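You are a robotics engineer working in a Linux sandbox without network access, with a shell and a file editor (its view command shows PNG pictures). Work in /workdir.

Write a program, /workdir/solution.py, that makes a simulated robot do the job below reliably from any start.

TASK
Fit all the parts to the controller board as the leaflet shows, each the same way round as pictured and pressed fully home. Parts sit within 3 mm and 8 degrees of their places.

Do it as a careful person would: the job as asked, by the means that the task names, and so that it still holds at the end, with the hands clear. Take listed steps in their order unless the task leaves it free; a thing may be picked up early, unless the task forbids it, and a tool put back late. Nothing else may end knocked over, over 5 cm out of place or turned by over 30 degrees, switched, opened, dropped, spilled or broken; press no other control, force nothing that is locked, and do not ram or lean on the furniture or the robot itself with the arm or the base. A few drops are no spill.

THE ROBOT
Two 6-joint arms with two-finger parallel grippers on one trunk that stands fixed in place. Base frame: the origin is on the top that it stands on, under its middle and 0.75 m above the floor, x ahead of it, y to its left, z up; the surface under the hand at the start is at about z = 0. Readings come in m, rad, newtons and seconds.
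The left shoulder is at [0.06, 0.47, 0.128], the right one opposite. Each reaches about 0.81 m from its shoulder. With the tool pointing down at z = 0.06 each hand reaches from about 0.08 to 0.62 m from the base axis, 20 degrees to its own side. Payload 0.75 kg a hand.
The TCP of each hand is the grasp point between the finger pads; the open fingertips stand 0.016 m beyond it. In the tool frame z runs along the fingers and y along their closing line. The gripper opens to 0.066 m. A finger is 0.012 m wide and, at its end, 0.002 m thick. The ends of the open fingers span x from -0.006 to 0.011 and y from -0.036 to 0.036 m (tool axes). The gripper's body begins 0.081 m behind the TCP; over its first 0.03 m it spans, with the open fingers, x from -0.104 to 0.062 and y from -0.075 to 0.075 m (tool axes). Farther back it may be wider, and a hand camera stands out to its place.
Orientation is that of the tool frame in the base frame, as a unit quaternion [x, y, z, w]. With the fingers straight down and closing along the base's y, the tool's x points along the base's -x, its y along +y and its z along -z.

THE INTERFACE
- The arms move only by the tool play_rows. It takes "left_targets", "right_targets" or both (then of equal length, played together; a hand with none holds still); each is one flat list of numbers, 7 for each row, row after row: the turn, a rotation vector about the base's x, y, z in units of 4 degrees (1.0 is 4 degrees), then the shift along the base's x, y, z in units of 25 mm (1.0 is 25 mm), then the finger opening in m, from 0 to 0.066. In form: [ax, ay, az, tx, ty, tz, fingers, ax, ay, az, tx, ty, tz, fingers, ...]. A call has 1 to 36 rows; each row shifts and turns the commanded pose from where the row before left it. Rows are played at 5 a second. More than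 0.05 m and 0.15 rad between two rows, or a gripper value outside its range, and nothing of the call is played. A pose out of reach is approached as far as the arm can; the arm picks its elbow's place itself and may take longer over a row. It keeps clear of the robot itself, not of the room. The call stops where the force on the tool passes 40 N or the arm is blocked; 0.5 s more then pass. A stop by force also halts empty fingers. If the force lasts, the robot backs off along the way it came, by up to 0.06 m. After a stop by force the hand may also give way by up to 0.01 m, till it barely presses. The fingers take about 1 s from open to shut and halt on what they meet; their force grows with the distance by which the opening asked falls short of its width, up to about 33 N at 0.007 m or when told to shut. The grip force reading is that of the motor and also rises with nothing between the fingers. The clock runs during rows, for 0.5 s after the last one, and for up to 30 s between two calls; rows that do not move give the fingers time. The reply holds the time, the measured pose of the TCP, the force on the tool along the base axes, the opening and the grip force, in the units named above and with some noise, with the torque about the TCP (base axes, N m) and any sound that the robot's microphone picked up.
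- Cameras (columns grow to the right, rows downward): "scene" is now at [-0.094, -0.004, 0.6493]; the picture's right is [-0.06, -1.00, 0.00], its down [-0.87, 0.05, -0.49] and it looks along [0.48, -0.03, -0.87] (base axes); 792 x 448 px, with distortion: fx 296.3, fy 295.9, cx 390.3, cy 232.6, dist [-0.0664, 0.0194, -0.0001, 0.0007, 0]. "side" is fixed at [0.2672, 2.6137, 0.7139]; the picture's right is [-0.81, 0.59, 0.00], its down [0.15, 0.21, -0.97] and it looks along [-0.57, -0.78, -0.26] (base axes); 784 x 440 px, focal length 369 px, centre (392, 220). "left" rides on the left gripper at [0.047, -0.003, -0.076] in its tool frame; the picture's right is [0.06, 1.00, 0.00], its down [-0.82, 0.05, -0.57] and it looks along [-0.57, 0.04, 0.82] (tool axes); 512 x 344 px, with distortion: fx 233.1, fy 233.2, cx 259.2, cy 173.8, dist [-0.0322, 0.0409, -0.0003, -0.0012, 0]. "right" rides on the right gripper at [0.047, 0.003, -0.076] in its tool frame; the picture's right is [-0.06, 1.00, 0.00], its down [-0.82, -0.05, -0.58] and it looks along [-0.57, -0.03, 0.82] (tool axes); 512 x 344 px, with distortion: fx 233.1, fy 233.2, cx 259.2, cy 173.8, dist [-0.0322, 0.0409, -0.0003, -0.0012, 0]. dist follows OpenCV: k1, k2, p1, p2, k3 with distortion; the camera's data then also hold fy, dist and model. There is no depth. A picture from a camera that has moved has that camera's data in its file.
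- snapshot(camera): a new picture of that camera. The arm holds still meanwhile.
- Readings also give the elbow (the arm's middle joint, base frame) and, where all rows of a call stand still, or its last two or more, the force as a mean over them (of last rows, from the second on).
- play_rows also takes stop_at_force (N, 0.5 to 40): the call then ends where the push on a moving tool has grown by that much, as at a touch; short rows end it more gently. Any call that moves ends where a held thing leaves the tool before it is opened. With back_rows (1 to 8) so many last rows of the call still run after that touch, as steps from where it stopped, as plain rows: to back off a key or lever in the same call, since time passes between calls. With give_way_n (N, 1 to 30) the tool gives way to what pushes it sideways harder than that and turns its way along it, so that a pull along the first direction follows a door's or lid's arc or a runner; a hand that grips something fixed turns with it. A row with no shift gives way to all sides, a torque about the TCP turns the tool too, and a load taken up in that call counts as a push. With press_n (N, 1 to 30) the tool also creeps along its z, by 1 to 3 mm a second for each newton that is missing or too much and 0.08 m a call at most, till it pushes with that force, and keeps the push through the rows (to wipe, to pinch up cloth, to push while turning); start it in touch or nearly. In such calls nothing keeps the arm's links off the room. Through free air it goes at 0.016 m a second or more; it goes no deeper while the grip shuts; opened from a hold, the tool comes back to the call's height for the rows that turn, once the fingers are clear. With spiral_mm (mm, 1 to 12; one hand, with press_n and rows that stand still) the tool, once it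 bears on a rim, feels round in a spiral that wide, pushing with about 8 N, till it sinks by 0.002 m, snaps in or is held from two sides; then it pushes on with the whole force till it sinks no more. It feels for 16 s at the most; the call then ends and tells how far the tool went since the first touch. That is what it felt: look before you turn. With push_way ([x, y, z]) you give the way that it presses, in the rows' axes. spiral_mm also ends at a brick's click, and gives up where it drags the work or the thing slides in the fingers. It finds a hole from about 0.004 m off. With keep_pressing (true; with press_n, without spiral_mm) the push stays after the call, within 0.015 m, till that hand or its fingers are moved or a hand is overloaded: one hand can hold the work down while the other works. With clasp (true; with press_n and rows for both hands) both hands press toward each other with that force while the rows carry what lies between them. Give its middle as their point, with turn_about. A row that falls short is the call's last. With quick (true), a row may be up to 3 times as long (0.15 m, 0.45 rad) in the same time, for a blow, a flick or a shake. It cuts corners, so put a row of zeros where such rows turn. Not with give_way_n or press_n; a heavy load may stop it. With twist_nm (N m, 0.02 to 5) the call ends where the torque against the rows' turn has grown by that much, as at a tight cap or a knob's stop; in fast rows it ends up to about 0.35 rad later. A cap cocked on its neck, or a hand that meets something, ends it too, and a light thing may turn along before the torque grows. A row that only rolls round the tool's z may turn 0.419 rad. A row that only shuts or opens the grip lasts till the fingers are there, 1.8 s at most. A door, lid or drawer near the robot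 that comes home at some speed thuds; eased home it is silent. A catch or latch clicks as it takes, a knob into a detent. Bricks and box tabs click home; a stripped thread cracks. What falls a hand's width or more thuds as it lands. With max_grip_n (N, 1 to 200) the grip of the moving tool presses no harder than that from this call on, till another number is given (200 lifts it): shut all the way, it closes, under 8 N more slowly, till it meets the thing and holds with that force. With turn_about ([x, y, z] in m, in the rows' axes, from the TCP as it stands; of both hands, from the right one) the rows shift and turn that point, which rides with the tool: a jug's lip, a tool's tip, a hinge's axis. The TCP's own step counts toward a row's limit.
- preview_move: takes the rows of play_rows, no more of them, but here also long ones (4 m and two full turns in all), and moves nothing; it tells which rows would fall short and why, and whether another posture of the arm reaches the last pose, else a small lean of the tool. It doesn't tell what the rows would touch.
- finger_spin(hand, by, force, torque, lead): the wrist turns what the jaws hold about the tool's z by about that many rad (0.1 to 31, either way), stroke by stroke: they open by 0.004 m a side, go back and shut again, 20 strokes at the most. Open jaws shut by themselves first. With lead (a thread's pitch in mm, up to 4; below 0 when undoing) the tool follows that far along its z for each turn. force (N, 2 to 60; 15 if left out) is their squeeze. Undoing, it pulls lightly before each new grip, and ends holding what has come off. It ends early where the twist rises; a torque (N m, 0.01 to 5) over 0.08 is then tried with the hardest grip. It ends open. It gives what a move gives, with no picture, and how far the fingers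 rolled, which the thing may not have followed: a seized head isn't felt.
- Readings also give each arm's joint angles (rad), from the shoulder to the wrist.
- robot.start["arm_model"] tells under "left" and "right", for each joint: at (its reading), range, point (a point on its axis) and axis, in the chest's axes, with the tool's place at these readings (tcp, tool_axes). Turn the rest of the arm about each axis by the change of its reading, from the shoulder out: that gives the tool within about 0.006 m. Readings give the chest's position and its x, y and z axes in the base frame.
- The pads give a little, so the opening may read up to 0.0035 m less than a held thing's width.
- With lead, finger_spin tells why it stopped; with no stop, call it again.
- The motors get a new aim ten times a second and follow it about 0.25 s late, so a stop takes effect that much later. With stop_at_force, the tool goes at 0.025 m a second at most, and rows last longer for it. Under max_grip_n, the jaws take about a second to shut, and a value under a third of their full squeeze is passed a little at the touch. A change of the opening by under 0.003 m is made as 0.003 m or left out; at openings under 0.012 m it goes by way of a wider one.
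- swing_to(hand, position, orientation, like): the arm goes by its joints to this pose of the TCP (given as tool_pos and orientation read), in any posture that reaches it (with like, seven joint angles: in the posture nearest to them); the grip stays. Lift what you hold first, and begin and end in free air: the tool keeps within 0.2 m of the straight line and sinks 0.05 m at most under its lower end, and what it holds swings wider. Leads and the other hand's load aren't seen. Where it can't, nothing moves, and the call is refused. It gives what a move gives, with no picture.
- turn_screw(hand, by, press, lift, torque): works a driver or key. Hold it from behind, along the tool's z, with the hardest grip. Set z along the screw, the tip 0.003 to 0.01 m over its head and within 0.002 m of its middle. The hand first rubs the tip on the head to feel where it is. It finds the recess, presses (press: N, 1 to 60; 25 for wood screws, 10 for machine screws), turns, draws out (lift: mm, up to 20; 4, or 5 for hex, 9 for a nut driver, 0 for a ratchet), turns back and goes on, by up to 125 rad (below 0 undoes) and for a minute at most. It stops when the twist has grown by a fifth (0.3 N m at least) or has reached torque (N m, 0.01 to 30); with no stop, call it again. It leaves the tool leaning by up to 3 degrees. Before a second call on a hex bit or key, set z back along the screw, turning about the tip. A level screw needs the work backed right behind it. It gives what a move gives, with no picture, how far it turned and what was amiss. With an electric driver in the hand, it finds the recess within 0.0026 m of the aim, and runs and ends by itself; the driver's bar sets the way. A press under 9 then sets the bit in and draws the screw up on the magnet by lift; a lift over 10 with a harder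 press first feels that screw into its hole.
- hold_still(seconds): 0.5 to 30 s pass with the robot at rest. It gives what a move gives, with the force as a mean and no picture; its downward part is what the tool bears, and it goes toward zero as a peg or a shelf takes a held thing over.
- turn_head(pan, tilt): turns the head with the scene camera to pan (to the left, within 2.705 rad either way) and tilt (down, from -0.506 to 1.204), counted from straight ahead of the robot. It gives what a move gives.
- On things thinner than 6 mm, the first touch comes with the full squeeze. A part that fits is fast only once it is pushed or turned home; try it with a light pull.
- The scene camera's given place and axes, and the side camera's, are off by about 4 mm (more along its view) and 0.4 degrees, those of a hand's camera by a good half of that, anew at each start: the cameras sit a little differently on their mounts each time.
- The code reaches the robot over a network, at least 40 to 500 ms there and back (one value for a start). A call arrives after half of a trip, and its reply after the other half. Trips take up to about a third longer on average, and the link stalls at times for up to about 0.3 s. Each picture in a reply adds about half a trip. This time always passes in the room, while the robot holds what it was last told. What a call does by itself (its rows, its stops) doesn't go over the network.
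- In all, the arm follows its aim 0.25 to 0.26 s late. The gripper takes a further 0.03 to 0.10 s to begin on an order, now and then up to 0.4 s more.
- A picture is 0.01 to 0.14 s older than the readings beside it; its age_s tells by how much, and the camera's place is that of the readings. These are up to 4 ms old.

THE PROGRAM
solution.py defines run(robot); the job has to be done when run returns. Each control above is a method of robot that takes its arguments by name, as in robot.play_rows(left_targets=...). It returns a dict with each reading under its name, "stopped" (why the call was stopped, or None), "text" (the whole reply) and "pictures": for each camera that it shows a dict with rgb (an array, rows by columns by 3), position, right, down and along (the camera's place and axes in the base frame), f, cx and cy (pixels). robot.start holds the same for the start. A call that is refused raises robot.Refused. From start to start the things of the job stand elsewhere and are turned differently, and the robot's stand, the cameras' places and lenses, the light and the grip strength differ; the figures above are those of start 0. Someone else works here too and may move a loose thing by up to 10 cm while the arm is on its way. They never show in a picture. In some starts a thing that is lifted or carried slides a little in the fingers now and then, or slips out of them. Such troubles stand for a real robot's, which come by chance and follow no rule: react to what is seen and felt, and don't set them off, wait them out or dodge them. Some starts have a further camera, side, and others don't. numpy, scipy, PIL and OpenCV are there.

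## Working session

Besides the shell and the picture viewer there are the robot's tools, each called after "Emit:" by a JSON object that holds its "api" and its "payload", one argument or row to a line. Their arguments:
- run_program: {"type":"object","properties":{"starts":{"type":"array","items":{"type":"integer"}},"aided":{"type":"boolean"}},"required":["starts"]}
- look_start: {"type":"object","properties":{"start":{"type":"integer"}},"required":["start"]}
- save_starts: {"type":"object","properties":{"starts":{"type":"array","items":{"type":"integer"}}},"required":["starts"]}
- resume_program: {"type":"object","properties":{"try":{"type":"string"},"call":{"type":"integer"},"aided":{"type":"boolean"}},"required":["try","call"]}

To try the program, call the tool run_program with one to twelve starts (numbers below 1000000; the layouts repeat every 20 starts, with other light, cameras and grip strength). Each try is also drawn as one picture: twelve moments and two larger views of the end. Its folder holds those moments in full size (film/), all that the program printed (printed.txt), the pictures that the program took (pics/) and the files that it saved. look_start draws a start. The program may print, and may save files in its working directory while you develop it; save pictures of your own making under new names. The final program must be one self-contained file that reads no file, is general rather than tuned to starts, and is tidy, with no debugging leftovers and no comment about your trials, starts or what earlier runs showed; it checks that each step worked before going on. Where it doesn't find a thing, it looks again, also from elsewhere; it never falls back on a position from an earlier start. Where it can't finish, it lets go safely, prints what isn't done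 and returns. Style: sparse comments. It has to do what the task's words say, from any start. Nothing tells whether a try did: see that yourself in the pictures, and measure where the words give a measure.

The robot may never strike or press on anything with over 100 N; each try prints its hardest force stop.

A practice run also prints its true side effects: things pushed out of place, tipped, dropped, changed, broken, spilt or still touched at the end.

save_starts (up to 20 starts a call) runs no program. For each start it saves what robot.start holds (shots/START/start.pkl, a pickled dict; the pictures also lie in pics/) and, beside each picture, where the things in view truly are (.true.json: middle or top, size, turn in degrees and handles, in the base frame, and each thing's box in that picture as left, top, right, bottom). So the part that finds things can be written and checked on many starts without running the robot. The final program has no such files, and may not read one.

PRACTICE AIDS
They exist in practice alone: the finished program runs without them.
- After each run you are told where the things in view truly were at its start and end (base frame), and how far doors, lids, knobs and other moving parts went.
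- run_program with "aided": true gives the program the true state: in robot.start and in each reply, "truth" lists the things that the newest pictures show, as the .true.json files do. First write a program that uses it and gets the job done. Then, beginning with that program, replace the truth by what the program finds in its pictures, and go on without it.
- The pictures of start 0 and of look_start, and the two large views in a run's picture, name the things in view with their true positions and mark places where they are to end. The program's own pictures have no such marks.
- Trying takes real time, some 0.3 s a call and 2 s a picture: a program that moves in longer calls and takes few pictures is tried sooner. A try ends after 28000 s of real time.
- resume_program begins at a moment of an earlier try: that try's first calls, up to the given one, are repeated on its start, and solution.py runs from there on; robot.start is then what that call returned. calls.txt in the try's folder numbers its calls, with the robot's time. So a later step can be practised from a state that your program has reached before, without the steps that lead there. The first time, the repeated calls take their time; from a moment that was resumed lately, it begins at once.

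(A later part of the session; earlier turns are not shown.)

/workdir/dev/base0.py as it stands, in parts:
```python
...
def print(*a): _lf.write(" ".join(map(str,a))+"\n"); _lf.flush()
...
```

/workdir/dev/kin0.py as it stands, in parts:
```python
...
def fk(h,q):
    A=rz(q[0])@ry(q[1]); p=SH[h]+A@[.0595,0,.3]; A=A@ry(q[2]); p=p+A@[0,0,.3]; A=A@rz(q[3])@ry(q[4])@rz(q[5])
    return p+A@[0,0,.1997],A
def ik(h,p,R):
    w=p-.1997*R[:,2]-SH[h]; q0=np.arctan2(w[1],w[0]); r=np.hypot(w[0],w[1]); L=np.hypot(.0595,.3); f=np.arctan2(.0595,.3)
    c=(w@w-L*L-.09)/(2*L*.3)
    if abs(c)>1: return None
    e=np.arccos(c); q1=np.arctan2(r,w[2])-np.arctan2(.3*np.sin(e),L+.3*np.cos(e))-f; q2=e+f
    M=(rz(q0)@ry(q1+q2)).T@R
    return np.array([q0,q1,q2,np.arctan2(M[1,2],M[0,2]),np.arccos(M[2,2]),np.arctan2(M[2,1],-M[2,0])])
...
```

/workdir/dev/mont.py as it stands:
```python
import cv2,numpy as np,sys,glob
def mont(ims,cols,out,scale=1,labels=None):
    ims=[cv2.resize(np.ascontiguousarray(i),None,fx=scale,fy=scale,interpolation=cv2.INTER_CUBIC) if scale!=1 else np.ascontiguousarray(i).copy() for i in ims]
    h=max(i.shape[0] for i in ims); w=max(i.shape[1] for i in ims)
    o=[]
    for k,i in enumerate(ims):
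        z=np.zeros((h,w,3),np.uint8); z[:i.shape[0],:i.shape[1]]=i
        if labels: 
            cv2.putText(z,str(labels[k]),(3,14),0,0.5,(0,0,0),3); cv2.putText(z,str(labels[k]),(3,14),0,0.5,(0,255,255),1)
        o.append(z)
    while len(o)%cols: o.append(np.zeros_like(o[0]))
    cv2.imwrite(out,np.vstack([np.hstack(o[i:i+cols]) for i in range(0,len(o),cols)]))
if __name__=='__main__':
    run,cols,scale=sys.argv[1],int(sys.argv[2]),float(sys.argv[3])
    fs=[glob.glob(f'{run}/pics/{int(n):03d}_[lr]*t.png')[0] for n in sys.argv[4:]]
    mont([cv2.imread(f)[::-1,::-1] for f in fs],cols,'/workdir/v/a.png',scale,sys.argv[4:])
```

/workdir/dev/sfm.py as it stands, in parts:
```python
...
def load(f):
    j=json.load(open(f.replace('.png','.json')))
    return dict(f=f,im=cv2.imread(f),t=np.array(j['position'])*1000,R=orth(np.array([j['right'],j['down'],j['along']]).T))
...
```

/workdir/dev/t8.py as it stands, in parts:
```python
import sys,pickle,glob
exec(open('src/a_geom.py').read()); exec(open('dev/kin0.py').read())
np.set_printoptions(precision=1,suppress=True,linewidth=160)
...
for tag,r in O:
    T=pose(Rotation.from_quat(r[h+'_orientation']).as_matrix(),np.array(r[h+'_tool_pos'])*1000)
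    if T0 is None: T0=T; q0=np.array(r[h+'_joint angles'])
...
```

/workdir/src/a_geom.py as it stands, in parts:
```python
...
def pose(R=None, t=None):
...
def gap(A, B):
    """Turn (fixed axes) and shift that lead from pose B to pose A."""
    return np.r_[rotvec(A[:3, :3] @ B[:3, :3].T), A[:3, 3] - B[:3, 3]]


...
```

```bash
cd /workdir; cat > dev/t9.py <<'EOF'
import sys,pickle,glob
exec(open('src/a_geom.py').read()); exec(open('dev/kin0.py').read())
np.set_printoptions(precision=2,suppress=True,linewidth=160)
def F(h,q): p,R=fk(h,q); return pose(R,p)
def jac(h,q): return np.array([gap(F(h,q+np.eye(6)[i]*1e-5),F(h,q))/1e-5 for i in range(6)]).T
def state(h,r):
    q=ik(h,np.array(r[h+'_tool_pos']),Rotation.from_quat(r[h+'_orientation']).as_matrix())
    return q,-jac(h,q).T@np.r_[r[h+'_ft_torque'],r[h+'_force']]
O=pickle.load(open('runs/007_start6/out.pkl','rb')); h='right'; p=np.array([.32,-.07,.08]); X=[];Y=[]
for tag,r in O:
    if tag[0] in 'xyz' and tag[-1]=='1': ax='xyz'.index(tag[0]); p=p+np.eye(3)[ax]*int(tag[1:])*(1.5 if ax==2 else .7)/1000
    if tag=='up': p=p+[0,0,.02]
    if tag[:4]=='down': p=p-[0,0,.02]
    q,t=state(h,r); X.append(ik(h,p,np.diag([-1.,1,-1]))-q); Y.append(t)
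X=np.array(X)*1000;Y=np.array(Y)
for i in range(6):
    k=np.polyfit(Y[:,i],X[:,i],1); print(i,'mrad/Nm',k,'res',np.std(np.polyval(k,Y[:,i])-X[:,i]).round(2),'lag range',np.percentile(X[:,i],[0,10,90,100]),'tau',np.percentile(Y[:,i],[0,10,90,100]))
print(np.c_[X,Y][-14:])
O=pickle.load(open('runs/006_start6/out.pkl','rb'))
for a in range(0,132,33):
    X=[];Y=[]
    for h,k,qc,r in O[a:a+33]:
        q,t=state(h,r); X.append(qc-q); Y.append(t)
    X=np.array(X)*1000;Y=np.array(Y); print(h,qc)
    for i in range(6):
        k=np.polyfit(Y[:,i],X[:,i],1); print('  ',i,k,np.std(np.polyval(k,Y[:,i])-X[:,i]).round(2),Y[[12,25,30,31,32],i])
    if a==0: print(np.c_[X,Y][:14])
EOF
python3 dev/t9.py
```

```text
0 mrad/Nm [ 4.04 -1.77] res 2.02 lag range [-5.77 -4.27  2.01  3.41] tau [-0.59 -0.37  0.24  0.61]
1 mrad/Nm [3.63 6.66] res 7.66 lag range [-12.06  -8.95  14.77  16.21] tau [-3.39 -2.59  1.24  1.72]
2 mrad/Nm [  1.92 -17.21] res 3.36 lag range [-29.22 -24.67 -10.01  -7.46] tau [-4.46 -3.83  2.53  3.71]
3 mrad/Nm [ 2.09 -0.02] res 1.04 lag range [-2.27 -1.17  1.14  2.01] tau [-0.25 -0.21  0.07  0.22]
4 mrad/Nm [-1.35  5.54] res 3.03 lag range [-3.    1.19  9.94 13.62] tau [-2.49 -2.25  1.4   2.39]
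5 mrad/Nm [43.89 -3.13] res 1.63 lag range [-7.31 -5.74 -0.17  1.41] tau [-0.07 -0.04  0.02  0.06]
[[ -2.42   4.52  -7.51   0.51  -1.46  -4.57   0.1    1.23   1.7    0.02   0.46  -0.01]
 [ -2.79   6.59  -9.21   1.13   0.93  -5.12  -0.59   0.91   2.25  -0.25   1.04  -0.02]
 [ -2.13 -12.06 -22.45   0.18   8.44  -4.18   0.05  -3.04  -1.55   0.02   0.48   0.01]
 [ -2.27   6.84 -11.01   1.14   2.49  -4.6   -0.09   1.41   2.23  -0.06   0.82   0.  ]
 [ -2.04 -10.48 -29.22   0.18  13.62  -4.09   0.05  -3.39  -1.64   0.01   0.58  -0.02]
 [ -2.33   7.09 -12.13   1.14   3.36  -4.67  -0.31   1.46   2.36  -0.12   0.88  -0.02]
 [ -1.64  -7.33 -28.88   0.19  10.13  -3.69  -0.34  -2.39  -0.7   -0.16   0.85  -0.04]
 [ -2.42  11.37 -18.51   1.14   5.46  -4.76   0.11   1.19   2.26   0.01   0.9   -0.03]
 [ -2.1   -7.6  -25.27   0.79   9.56  -4.31  -0.45  -2.59  -1.57  -0.21   0.23  -0.01]
 [ -1.71  11.81 -11.22   0.62   2.18  -3.89  -0.13   1.4    1.83  -0.02   0.5   -0.01]
 [ -1.64  -7.11 -23.99   0.8    7.79  -3.84  -0.02  -2.73  -1.61  -0.03   0.3   -0.02]
 [ -1.76  12.48  -7.46   1.24   0.51  -4.12  -0.12   1.7    1.93  -0.04   0.47  -0.03]
 [ -1.34  -6.73 -23.61   1.93   5.35  -3.83   0.05  -2.85  -1.23  -0.03   0.65  -0.02]
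 [ -0.55  13.11 -14.41   0.     1.3   -2.55  -0.43   0.96   2.15  -0.21   0.97  -0.01]]
left [-1.08  0.69  0.98 -0.02  1.42 -1.09]
   0 [2.79 1.49] 2.32 [ 0.17  0.15 -0.15 -0.3  -0.2 ]
   1 [5.94 2.56] 7.88 [-2.55  1.84 -2.97  0.9  -3.67]
   2 [  0.16 -25.44] 6.63 [-0.31  2.04 -1.1  -0.33 -1.27]
   3 [12.78 -4.13] 2.74 [-0.02  0.09 -0.19  0.04 -0.26]
   4 [ 0.85 11.8 ] 5.47 [ 0.91  0.94  0.38 -0.61  0.55]
   5 [54.5   1.93] 2.77 [-0.02  0.04 -0.03  0.02 -0.06]
[[  4.91  12.68  -4.87  -0.96   8.75   6.27   0.17   2.2    1.99   0.16   0.76   0.03]
 [  2.94   9.05  -9.77  -1.52   5.33  -0.14   0.01   1.65   1.95  -0.12   0.88  -0.02]
 [  1.1    6.19 -13.37  -5.51   1.78  -3.96  -0.18   0.68   0.44  -0.19  -0.07  -0.01]
 [ -1.33   3.31 -18.03  -3.6    5.21   0.87  -0.31   0.43   0.13  -0.25  -0.18  -0.05]
 [ -0.91   0.02 -20.25  -6.09  11.36  -0.86   0.32   0.97   2.16  -0.02   1.35  -0.03]
 [ -1.11  -1.52 -25.39  -6.1   15.    -3.6   -0.08   1.18   3.37  -0.15   2.38  -0.03]
 [ -0.13  -5.42 -25.76  -8.15   8.23   5.07  -0.25  -2.54  -2.39  -0.2   -0.86  -0.01]
 [ -2.02  -8.64 -22.83  -2.75   7.1    1.8   -0.01  -0.89   0.88  -0.13   1.2   -0.03]
 [ -0.37  -9.78 -28.5   -7.52   6.63  -0.44  -0.15  -1.11   0.92  -0.18   1.28  -0.03]
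 [ -2.36 -12.3  -29.97  -7.48  12.11  -5.05  -0.14  -1.1    1.72  -0.17   2.07  -0.05]
 [ -2.51 -14.04 -30.89  -8.6   10.08   2.37   0.01  -1.43   1.64  -0.16   2.11  -0.04]
 [ -3.52 -14.89 -33.45  -7.96   7.85   0.67  -0.41  -2.49  -0.07  -0.29   1.06  -0.03]
 [ -0.99 -15.36 -31.71  -9.06   6.4    0.79   0.17  -2.55  -0.31  -0.02   0.91  -0.02]
 [ -0.68 -10.99 -34.3   -9.8   11.8    1.19   0.03  -2.04   0.1   -0.03   1.07   0.  ]]
left [-1.22  0.23  1.8  -0.02  1.05 -1.23]
   0 [5.17 4.31] 2.59 [0.02 0.1  0.1  0.08 0.22]
   1 [ 5.62 11.85] 2.84 [-2.41  1.81 -2.77  1.88 -2.6 ]
   2 [  3.24 -17.86] 3.86 [-1.33  1.87 -1.86  1.86 -2.01]
   3 [12.8  -5.83] 2.23 [-0.11  0.08 -0.11  0.17 -0.06]
   4 [4.18 3.99] 3.14 [-0.07  0.51 -0.27  0.58 -0.04]
   5 [25.77  7.12] 2.68 [-0.    0.02 -0.05  0.1  -0.09]
right [ 0.98  0.45  1.36 -0.02  1.28  3.06]
   0 [2.89 9.8 ] 2.03 [-0.34  0.41  0.27  0.    0.03]
   1 [7.42 5.56] 5.84 [-2.47  0.95 -2.6   1.81 -2.48]
   2 [ 1.7  10.39] 3.17 [-1.21  1.33 -0.88  1.54 -1.26]
   3 [ 5.37 16.5 ] 2.68 [-0.27  0.22 -0.06  0.11 -0.16]
   4 [  2.91 -24.9 ] 3.96 [ 0.09  0.67  0.27  0.58 -0.06]
   5 [40.54 52.97] 2.75 [-0.04  0.03 -0.04  0.01 -0.03]
right [ 1.21  0.33  1.68 -0.72  0.97 -1.58]
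   0 [0.87 9.61] 2.67 [-0.08 -0.23 -0.17 -0.09 -0.67]
   1 [6.83 7.16] 3.0 [-2.34  1.18 -2.61  1.63 -1.64]
   2 [ 1.42 11.46] 3.16 [-1.44  1.23 -1.36  1.3   0.57]
   3 [ 8.79 -2.36] 2.7 [-0.64  0.39 -0.63  0.49 -0.22]
   4 [  3.97 -42.19] 4.4 [0.13 0.53 0.   0.36 0.9 ]
   5 [-13.04  74.99] 3.73 [-0.08  0.02 -0.08  0.05 -0.08]
```

```bash
cd /workdir; ls; ls src dev runs; cat src/a_geom.py src/b_shape.py
```

```text
dev
pics
runs
shots
solution.py
src
start0
v
dev:
base0.py
board.pkl
fitboard.py
kin0.py
mont.py
sfm.py
sfm1.pkl
sfm2.pkl
sfm3.pkl
t1.py
t2.py
t3.py
t4.py
t5.py
t6.py
t7.py
t8.py
t9.py

runs:
002_start0
003_start1
003_start5
003_start6
004_start5
004_start7
005_start6
006_start6
007_start6

src:
a_geom.py
b_shape.py
d_view.py
import cv2
import numpy as np
from scipy.spatial.transform import Rotation

DEG = np.pi / 180
EX, EY, EZ = np.eye(3)


# ---------------------------------------------------------------- poses (4 x 4, millimetres)

def pose(R=None, t=None):
    T = np.eye(4)
    if R is not None:
        T[:3, :3] = R
    if t is not None:
        T[:3, 3] = t
    return T


def turn(w):
    return cv2.Rodrigues(np.asarray(w, float))[0]


def rot(axis, degrees):
    return pose(turn(axis * degrees * DEG))


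def shift(x=0.0, y=0.0, z=0.0):
    return pose(t=(x, y, z))


def inv(T):
    return pose(T[:3, :3].T, -T[:3, :3].T @ T[:3, 3])


def apply(T, P):
    return np.asarray(P, float) @ T[:3, :3].T + T[:3, 3]


def rotvec(R):
    return Rotation.from_matrix(R[:3, :3]).as_rotvec()


def gap(A, B):
    """Turn (fixed axes) and shift that lead from pose B to pose A."""
    return np.r_[rotvec(A[:3, :3] @ B[:3, :3].T), A[:3, 3] - B[:3, 3]]


def nudge(T, d):
    return pose(turn(d[:3]) @ T[:3, :3], T[:3, 3] + d[3:])


def lifted(T, dz):
    return shift(z=dz) @ T


def unit(v):
    return v / (np.linalg.norm(v, axis=-1, keepdims=True) + 1e-12)


def norm(v):
    return float(np.linalg.norm(v))


def wrap(degrees):
    return (degrees + 180) % 360 - 180


def heading(v):
    return np.arctan2(v[1], v[0]) / DEG


# ---------------------------------------------------------------- shapes

COLOURS = dict(
    table=(200, 188, 168), mat=(70, 122, 168), pcb=(45, 125, 62), black=(54, 52, 52),
    hole=(14, 14, 14), silk=(225, 228, 220), metal=(185, 182, 182), gold=(165, 135, 80),
    red=(200, 45, 45), orange=(225, 135, 45), green=(70, 165, 80), pit=(20, 60, 28),
    grey=(150, 150, 152), shadow=(55, 55, 55), navy=(42, 72, 150), blue=(45, 115, 205),
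    finger=(28, 28, 26))
MATERIAL = {name: i for i, name in enumerate(COLOURS)}
PALETTE = np.array(list(COLOURS.values()), np.float32)
FACES = np.array([EX, -EX, EY, -EY, EZ, -EZ])
CORNERS = np.array([(x, y, z) for x in (-1, 1) for y in (-1, 1) for z in (-1, 1)], float)


def box(colour, x, y, sx, sy, z0, z1, is_round=False):
    return (x, y, (z0 + z1) / 2, sx / 2, sy / 2, (z1 - z0) / 2, MATERIAL[colour], is_round)


def rod(colour, x, y, diameter, z0, z1):
    return box(colour, x, y, diameter, diameter, z0, z1, True)


def mark(colour, x, y, sx, sy, z):
    return box(colour, x, y, sx, sy, z, z + 0.04)


class Shape:
    """Upright boxes and rods, with points along their edges."""

    def __init__(self, solids, spacing, like=None):
        s = np.array(solids, float)
        self.mid, self.half = s[:, :3], s[:, 3:6]
        self.material, self.round = s[:, 6].astype(int), s[:, 7] > 0
        self.corners = self.mid[:, None] + self.half[:, None] * CORNERS
        self.low, self.high = self.corners.min((0, 1)), self.corners.max((0, 1))
        self.centre, self.size = (self.low + self.high) / 2, self.high - self.low
        self.spots = like.spots if like else self.edge_spots(spacing)
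        self.owner = self.spots[:, 0].astype(int)
        self.points = self.mid[self.owner] + self.half[self.owner] * self.spots[:, 1:4]
        self.tangents = self.spots[:, 4:]

    def edge_spots(self, spacing):
        spots = []
        for i, half in enumerate(self.half):
            if self.round[i]:
                for a in np.linspace(0, 2 * np.pi, max(6, int(6.3 * half[0] / spacing)), False):
                    spots += [(i, np.cos(a), np.sin(a), z, -np.sin(a), np.cos(a), 0) for z in (-1, 1)]
                continue
            for k in np.flatnonzero(half > 0.9):
                a, b = (k + 1) % 3, (k + 2) % 3
                n = max(1, round(2 * half[k] / (spacing * max(1, half[k] / 25) ** 0.4)))
                for u in (-1, 1)[int(half[a] < 0.5):]:
                    for v in (-1, 1)[int(half[b] < 0.5):]:
                        for t in (np.arange(n) + 0.5) / n * 2 - 1:
                            p = np.zeros(3)
                            p[[k, a, b]] = t, u * (half[a] >= 0.5), v * (half[b] >= 0.5)
                            spots.append((i, *p, *np.eye(3)[k]))
        return np.array(spots)

    def edges(self, eye):
        """Edge points, their directions and their solids, as seen from a point."""
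        P, T, owner = [self.points], [self.tangents], [self.owner]
        for i in np.flatnonzero(self.round & (self.half[:, 2] > 2)):
            d, r = eye[:2] - self.mid[i, :2], self.half[i, 0]
            if norm(d) > 1.1 * r:
                for a in np.arctan2(d[1], d[0]) + np.arccos(r / norm(d)) * np.array([-1, 1]):
                    z = np.linspace(-0.8, 0.8, 6)[:, None] * self.half[i, 2] * EZ
                    P.append(self.mid[i] + r * np.array([np.cos(a), np.sin(a), 0]) + z)
                    T.append(np.tile(EZ, (6, 1)))
                    owner.append(np.full(6, i))
        return np.vstack(P), np.vstack(T), np.concatenate(owner)
```

```bash
cd /workdir; cat src/d_view.py; cat dev/fitboard.py
```

```text
# ---------------------------------------------------------------- seeing

class View:
    """An undistorted picture and the pose T of the camera that took it."""
    maps = {}

    def __init__(self, picture):
        rgb = np.ascontiguousarray(picture["rgb"], np.float32)
        self.h, self.w = rgb.shape[:2]
        self.f = np.array([picture["f"], picture.get("fy", picture["f"])], float)
        self.c = np.array([picture["cx"], picture["cy"]], float)
        dist = np.array(picture.get("dist", np.zeros(5)), float)
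        key = (*self.f, *self.c, *dist)
        if key not in self.maps:
            K = np.array([[self.f[0], 0, self.c[0]], [0, self.f[1], self.c[1]], [0, 0, 1]])
            u, v = cv2.initUndistortRectifyMap(K, dist, None, K, (self.w, self.h), cv2.CV_32FC1)
            inside = (u > 1) & (v > 1) & (u < self.w - 2) & (v < self.h - 2)
            inside[[0, -1]] = inside[:, [0, -1]] = False
            self.maps[key] = u, v, inside
        u, v, inside = self.maps[key]
        self.rgb = cv2.remap(rgb, u, v, cv2.INTER_CUBIC, borderMode=cv2.BORDER_REPLICATE).clip(0, 255)
        self.clear = inside.astype(np.uint8)
        U, _, V = np.linalg.svd(np.array([picture[k] for k in ("right", "down", "along")], float).T)
        self.read = pose(U @ V, 1000 * np.array(picture["position"], float))
        self.T = self.read

    def pixel(self, local):
        return local[..., :2] / np.maximum(local[..., 2:], 1.0) * self.f + self.c

    def project(self, P):
        return self.pixel(apply(inv(self.T), P))

    def rays(self, uv):
        return np.concatenate([(uv - self.c) / self.f, np.ones(uv.shape[:-1] + (1,))], -1)

    def ground(self, uv, z):
        d = self.rays(np.asarray(uv, float)) @ self.T[:3, :3].T
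        return self.T[:3, 3] + d * ((z - self.T[2, 3]) / np.minimum(d[..., 2:], -1e-3))

    def sample(self, uv, image=None, mode=cv2.INTER_LINEAR):
        uv = np.ascontiguousarray(uv, np.float32)
        out = cv2.remap(self.rgb if image is None else image, uv[None] if uv.ndim == 2 else uv, None, mode)
        return out[0] if uv.ndim == 2 else out

    def shows(self, uv):
        return self.sample(uv, self.clear, cv2.INTER_NEAREST) > 0


class Hits:
    """What the rays through pixels uv meet first among bodies, a list of (shape, pose)."""

    def __init__(self, view, bodies, uv):
        size = uv.shape[:-1]
        uv = uv.reshape(-1, 2)
        n = len(uv)
        rays = view.rays(uv).T.astype(np.float32)
        depth = np.full(n, np.inf, np.float32)
        body, solid, face = np.full(n, -1), np.full(n, -1), np.full(n, 4)
        material, up = np.zeros(n, int), np.ones(n, np.float32)
        order = np.argsort(uv[:, 0], kind="stable")
        us, vs = uv[order].T
        for b, (shape, T) in enumerate(bodies):
            M = inv(T) @ view.T
            corners = apply(inv(M), shape.corners)
            px = view.pixel(corners)
            low, high = px.min(1), px.max(1)
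            cut = corners[..., 2].min(1) < 1
            low[cut], high[cut] = -1e9, 1e9
            first, last = np.searchsorted(us, low[:, 0]), np.searchsorted(us, high[:, 0])
            todo = np.flatnonzero((last > first) & (corners[..., 2].max(1) > 1))
            if not len(todo):
                continue
            D = M[:3, :3].astype(np.float32) @ rays + np.float32(1e-9)
            ups = FACES @ T[2, :3]
            for i in todo:
                v = vs[first[i]:last[i]]
                k = order[first[i]:last[i]][(v >= low[i, 1]) & (v <= high[i, 1])]
                if not len(k):
                    continue
                d = D[:, k]
                o = (M[:3, 3] - shape.mid[i]).astype(np.float32)[:, None]
                middle, reach = -o / d, shape.half[i].astype(np.float32)[:, None] / np.abs(d)
                if shape.round[i]:
                    a = d[0] ** 2 + d[1] ** 2
                    middle[:2] = -(o[0] * d[0] + o[1] * d[1]) / a
                    root = middle[0] ** 2 - (o[0] ** 2 + o[1] ** 2 - shape.half[i, 0] ** 2) / a
                    reach[:2] = np.sign(root) * np.sqrt(np.abs(root))
                enter = middle - reach
                near = enter.max(0)
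                hit = (near < (middle + reach).min(0)) & (near > 0) & (near < depth[k])
                k, axis = k[hit], enter[:, hit].argmax(0)
                side = 2 * axis + (D[axis, k] > 0)
                if shape.round[i]:
                    side[axis < 2] = 0
                depth[k], body[k], solid[k], face[k] = near[hit], b, i, side
                material[k], up[k] = shape.material[i], ups[side]
        self.depth, self.body, self.solid, self.face, self.material, self.up = (
            a.reshape(size) for a in (depth, body, solid, face, material, up))

    def colours(self):
        return PALETTE[self.material] * (0.58 + 0.3 * self.up + 0.12 * self.up ** 2)[..., None]


ACROSS = np.arange(-4.25, 4.3, 0.5)
TAPS = np.arange(-3, 3.1, 1.0)
TAPER = np.exp(-0.5 * (TAPS / 2.2) ** 2)


class Edges:
    """The visible edges of some of the bodies, each with the colours expected across it."""

    def __init__(self, view, bodies, chosen, learn=False, most=900):
        self.view = view
        parts = []
        for b in chosen:
            shape, T = bodies[b]
            P, tangent, owner = shape.edges(apply(inv(T), view.T[:3, 3]))
            parts.append((apply(T, P), tangent @ T[:3, :3].T, np.full(len(P), b), owner, np.arange(len(P))))
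        P, tangent, body, owner, index = map(np.concatenate, zip(*parts))
        uv, depth = view.project(P), apply(inv(view.T), P)[:, 2]
        along = (view.project(P + 0.1 * tangent) - uv) * depth[:, None] / (0.1 * view.f[0])
        normal = unit(along) @ [[0, 1], [-1, 0]]
        k = np.flatnonzero((depth > 20) & (np.linalg.norm(along, axis=1) > 0.3)
                           & view.shows(uv + 4 * normal) & view.shows(uv - 4 * normal))
        if len(k):
            h = Hits(view, bodies, uv[k, None] + normal[k, None] * np.array([[-0.25], [0.25]]))
            own = (h.body == body[k, None]) & (h.solid == owner[k, None])
            own &= np.abs(h.depth - depth[k, None]) < 0.9 + 0.006 * depth[k, None]
            k = k[own.any(1)]
        if len(k) > most:
            k = k[np.linspace(0, len(k) - 1, most).astype(int)]
        self.count = len(k)
        self.P, self.normal, self.body, self.index = P[k], normal[k], body[k], index[k]
        self.tangent, self.owner = tangent[k], owner[k]
        if not self.count:
            return
        across = uv[k, None] + normal[k, None] * ACROSS[:, None]
        h = Hits(view, bodies, across)
        colours = h.colours()
        if learn:
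            colours = self.learn(h, colours, view.sample(across), view.shows(across))
        x = (TAPS[:, None] - (ACROSS[1:] + ACROSS[:-1]) / 2) / 0.95
        self.pattern = np.einsum("tk,nkc->ntc", np.exp(-0.5 * x * x) * 0.42, np.diff(colours, axis=1))
        self.pattern *= TAPER[:, None]
        self.contrast = np.linalg.norm(self.pattern, axis=(1, 2))
        self.pattern /= self.contrast[:, None, None] + 1e-6

    @staticmethod
    def learn(hits, colours, seen, shown):
        """Replace nominal colours by those that the picture has inside each kind of face."""
        kind = ((hits.body + 1) * len(PALETTE) + hits.material) * 6 + hits.face
        inner = shown.copy()
        for s in (1, 2, 3):
            inner[:, s:] &= kind[:, s:] == kind[:, :-s]
            inner[:, :-s] &= kind[:, s:] == kind[:, :-s]
        if not inner.any():
            return colours
        colours = colours * np.median((seen[inner] + 8) / (colours[inner] + 8), axis=0)
        for k in np.unique(kind[inner]):
            found = seen[inner & (kind == k)]
            trust = len(found) / (len(found) + 4)
            colours[kind == k] += trust * (np.median(found, axis=0) - colours[kind == k])
        return colours

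    def responses(self, P, reach):
        """How well the picture fits each pattern at whole-pixel offsets along the normal."""
        uv = self.view.project(P)
        steps = np.arange(-reach - 3.5, reach + 3.6)
        line = uv[:, None] + self.normal[:, None] * steps[:, None]
        side = (self.normal @ [[0, 1], [-1, 0]])[:, None]
        seen = sum(self.view.sample(line + s * side) for s in (-1, 0, 1)) / 3
        shown = self.view.shows(line)
        slope = np.diff(seen, axis=1) * (shown[:, 1:] & shown[:, :-1])[..., None]
        window = np.lib.stride_tricks.sliding_window_view(slope, len(TAPS), axis=1) * TAPER
        dot = np.einsum("nsct,ntc->ns", window, self.pattern)
        power = np.einsum("nsct,nsct->ns", window, window)
        return uv, dot / np.sqrt(power + 25), np.sqrt(power)

    def match(self, P, reach):
        """For each edge point: where along its normal the picture has it, and how surely."""
        uv, fit, strength = self.responses(P, reach + 1)
        offset = np.arange(-reach, reach + 1)
        mid, before, after = fit[:, 1:-1], fit[:, :-2], fit[:, 2:]
        sure = (mid.clip(0.45) - 0.45) / 0.55 * strength[:, 1:-1] / (strength[:, 1:-1] + 10)
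        sure *= (mid >= before) & (mid > after) & (self.contrast > 4)[:, None]
        n, k = np.arange(len(P)), (sure * np.exp(-(offset / (reach + 0.5)) ** 2)).argmax(1)
        fine = 0.5 * (before - after)[n, k] / np.minimum((before + after - 2 * mid)[n, k], -1e-4)
        return np.sum(uv * self.normal, 1) + offset[k] + fine.clip(-0.5, 0.5), sure[n, k]

    def slopes(self, P):
        """Pixels along each normal for a millimetre of motion of its point."""
        view = self.view
        c = apply(inv(view.T), P)
        n = self.normal * view.f / c[:, 2:]
        return np.c_[n, -np.sum(n * c[:, :2], 1) / c[:, 2]] @ view.T[:3, :3].T


import sys,pickle; sys.path.insert(0,'dev')
for f in('a_geom','b_shape','d_view'): exec(open(f'src/{f}.py').read())
from mont import mont
import time
np.set_printoptions(precision=2,suppress=True,linewidth=160)
P0=dict(pz=17.8,pw=180,ph=120,px=0,py=0,plz=10,plx=0,ply=0,kx=0,ky=0,y1=43,y2=0,y3=-42,dw=22.8,dh=17.9,dz=8.4,cw=44,ch=20.4,rw=22,rh=18,rz=10,fw=22,fh=7.6,fz=9,mw=23.6,mh=10,mz=10,miw=20,mih=6.3,vw=13.6,viw=10,
 sz=6.2,sw=12,shz=39,shd=6,so=1,sl=.6,hx1=-165,hx2=-228,hx3=163,hx4=222,hy1=58,hy2=6,hy3=-46,hz=8.5,hcw=46,hch=22,hdw=25,hdh=20,hfw=22,hfh=8,hrw=22,hrh=18,hmw=26,hmh=12,hvw=16,hrz=10,hmz=10,hfz=9,
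 xd1=-62,xd2=-20,xd3=22,xr=66,xc=-55,xf1=-5,xf2=30,xm1=-66,xm2=-28,xm3=10,xv=42,xs=72,capy=21,capz=7,capd=6,scx=86,scy=56,scd=5.5,scz=1.8,rs=4,rsw=12.6,fsw=15,slw=1.3,kz=6,plw=200,plh=140,kw=580,kh=210)
def board(p):
    g=type('o',(),p); z=g.pz
    S=[box('table',0,0,3000,3000,-9,0),box('mat',g.kx,g.ky,g.kw,g.kh,0,g.kz),box('metal',g.plx,g.ply,g.plw,g.plh,g.kz,g.plz),box('pcb',g.px,g.py,g.pw,g.ph,z-1.6,z)]
    def sock(c,x,y,w,h,t):
        S.append(box(c,x,y,w,h,z,z+t)); w+=2*g.so;h+=2*g.so
        for s in(-1,1): S.extend([mark('silk',x+s*w/2,y,g.sl,h,z),mark('silk',x,y+s*h/2,w,g.sl,z)])
    for x in(g.xd1,g.xd2,g.xd3): sock('black',x,g.y1,g.dw,g.dh,g.dz)
    sock('black',g.xc,g.y2,g.cw,g.ch,g.dz)
    for y in(g.y1,g.y2):
        sock('black',g.xr,y,g.rw,g.rh,g.rz); S+=[mark('hole',g.xr,y+s*g.rs,g.rsw,g.slw,z+g.rz) for s in(-1,1)]
    for x in(g.xf1,g.xf2): sock('black',x,g.y2,g.fw,g.fh,g.fz); S.append(mark('hole',x,g.y2,g.fsw,g.slw,z+g.fz))
    for x in(g.xm1,g.xm2,g.xm3): sock('green',x,g.y3,g.mw,g.mh,g.mz); S.append(mark('pit',x,g.y3,g.miw,g.mih,z+g.mz))
    sock('grey',g.xv,g.y3,g.vw,g.mh,g.mz); S.append(mark('shadow',g.xv,g.y3,g.viw,g.mih,z+g.mz))
    S+=[box('metal',g.xs,g.y3,g.sw,g.sw,z,z+g.sz),rod('metal',g.xs,g.y3,g.shd,z+g.sz,g.shz)]
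    for x in(-41,1,44): S+=[rod('black',x,g.capy,g.capd,z,z+g.capz),rod('metal',x,g.capy,g.capd-1,z+g.capz,z+g.capz+.1)]
    S+=[rod('metal',g.px+a*g.scx,g.py+b*g.scy,g.scd,z,z+g.scz) for a in(-1,1) for b in(-1,1)]
    for x,y,w,h,t in[(g.hx1,g.hy1,g.hcw,g.hch,g.hz),(g.hx1,g.hy2,g.hdw,g.hdh,g.hz),(g.hx1,g.hy3,g.hdw,g.hdh,g.hz),(g.hx2,g.hy3,g.hdw,g.hdh,g.hz),(g.hx2,g.hy1,g.hfw,g.hfh,g.hfz),(g.hx2,g.hy2,g.hfw,g.hfh,g.hfz),
       (g.hx3,g.hy1,g.hrw,g.hrh,g.hrz),(g.hx4,g.hy1,g.hrw,g.hrh,g.hrz),(g.hx3,g.hy2,g.hmw,g.hmh,g.hmz),(g.hx4,g.hy2,g.hmw,g.hmh,g.hmz),(g.hx3,g.hy3,g.hmw,g.hmh,g.hmz),(g.hx4,g.hy3,g.hvw,g.hmh,g.hmz)]:
        S.append(box('black',x,y,w,h,g.kz,g.kz+t))
    return S
def mkview(im,R,t,mask=None):
    v=View(dict(rgb=im,f=233.1,fy=233.2,cx=259.2,cy=173.8,dist=[-0.0322,0.0409,-0.0003,-0.0012,0],right=R[:,0],down=R[:,1],along=R[:,2],position=t/1000))
    if mask is not None:
        u,w,_=list(View.maps.values())[0]; v.clear&=1-cv2.remap(mask,u,w,cv2.INTER_NEAREST)
    return v
def overlay(v,E,s=2,w=None):
    im=cv2.resize(v.rgb,None,fx=s,fy=s,interpolation=cv2.INTER_CUBIC).clip(0,255).astype(np.uint8)[...,::-1].copy()
    for i,u in enumerate(v.project(E.P)): cv2.circle(im,tuple(((u+.5)*s*16-8).astype(int)),12,(0,255,255) if w is None or w[i]>.15 else (255,0,255),-1,cv2.LINE_AA,4)
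    return im[::-1,::-1]
def joint(V,make,p,free,spacing,sched,extra=None,pw=.3):
    """joint fit of cameras and model parameters"""
    p=dict(p); p0=dict(p); like=Shape(make(p),spacing)
    for it,reach in enumerate(sched):
        sh=Shape(make(p),spacing,like); dP=np.stack([Shape(make({**p,k:p[k]+.1}),spacing,like).points-sh.points for k in free],-1)*10
        H=np.eye(len(free))*pw**2; g=np.array([p[k]-p0[k] for k in free])*pw**2; back=[]; res=[]
        for v in V:
            E=Edges(v,[(sh,np.eye(4))],[0],learn=it>0,most=1500)
            if E.count<10: back.append(None); continue
            tg,w=E.match(E.P,reach); r=np.sum(v.project(E.P)*E.normal,1)-tg; v.E=E
            w=w*(E.index<len(sh.points))/(1+(r/(.25*reach))**2)**2; v.w=w; res.append(np.sqrt((w*r*r).sum()/w.sum()))
            s=E.slopes(E.P); A=np.c_[np.cross(s,E.P-v.T[:3,3]),-s]; B=np.einsum('ni,nik->nk',s,dP[E.index.clip(0,len(dP)-1)])
            AA=np.linalg.inv(A.T@(A*w[:,None])+np.diag([30,30,30,.1,.1,.1])**2); AB=A.T@(B*w[:,None]); Ar=A.T@(w*r)
            H+=B.T@(B*w[:,None])-AB.T@AA@AB; g+=B.T@(w*r)-AB.T@AA@Ar; back.append((AA,AB,Ar))
        d=-np.linalg.solve(H,g)
        for k,x in zip(free,d): p[k]+=x
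        for v,b in zip(V,back):
            if b: v.T=nudge(v.T,-b[0]@(b[2]+b[1]@d))
        print(it,reach,'res %.3f'%np.median(res),'step %.2f'%np.abs(d).max(),flush=True)
    return p
if __name__=='__main__':
    V=[]; Q=np.array([[0,-1,0],[1,0,0],[0,0,1.]])
    for a in pickle.load(open('dev/sfm3.pkl','rb')):
        V.append(mkview(a['im'][...,::-1],Q@a['R'],Q@a['t']*.983+[.3,.85,17.8],a['mask']))
    free=[k for k in P0 if k not in('kz','xd1','xr','y2','kw','kh','sl','slw')]
    t=time.time(); p=joint(V,board,P0,free,4,[8,8,6,6,4,4,3,3,2,2,2]); print(time.time()-t)
    print({k:round(float(x),2) for k,x in p.items()})
    pickle.dump((p,[v.T for v in V]),open('dev/board.pkl','wb'))
    mont([overlay(V[i],V[i].E,1.5,V[i].w) for i in (3,20,37,60)],2,'v/a.png')
```

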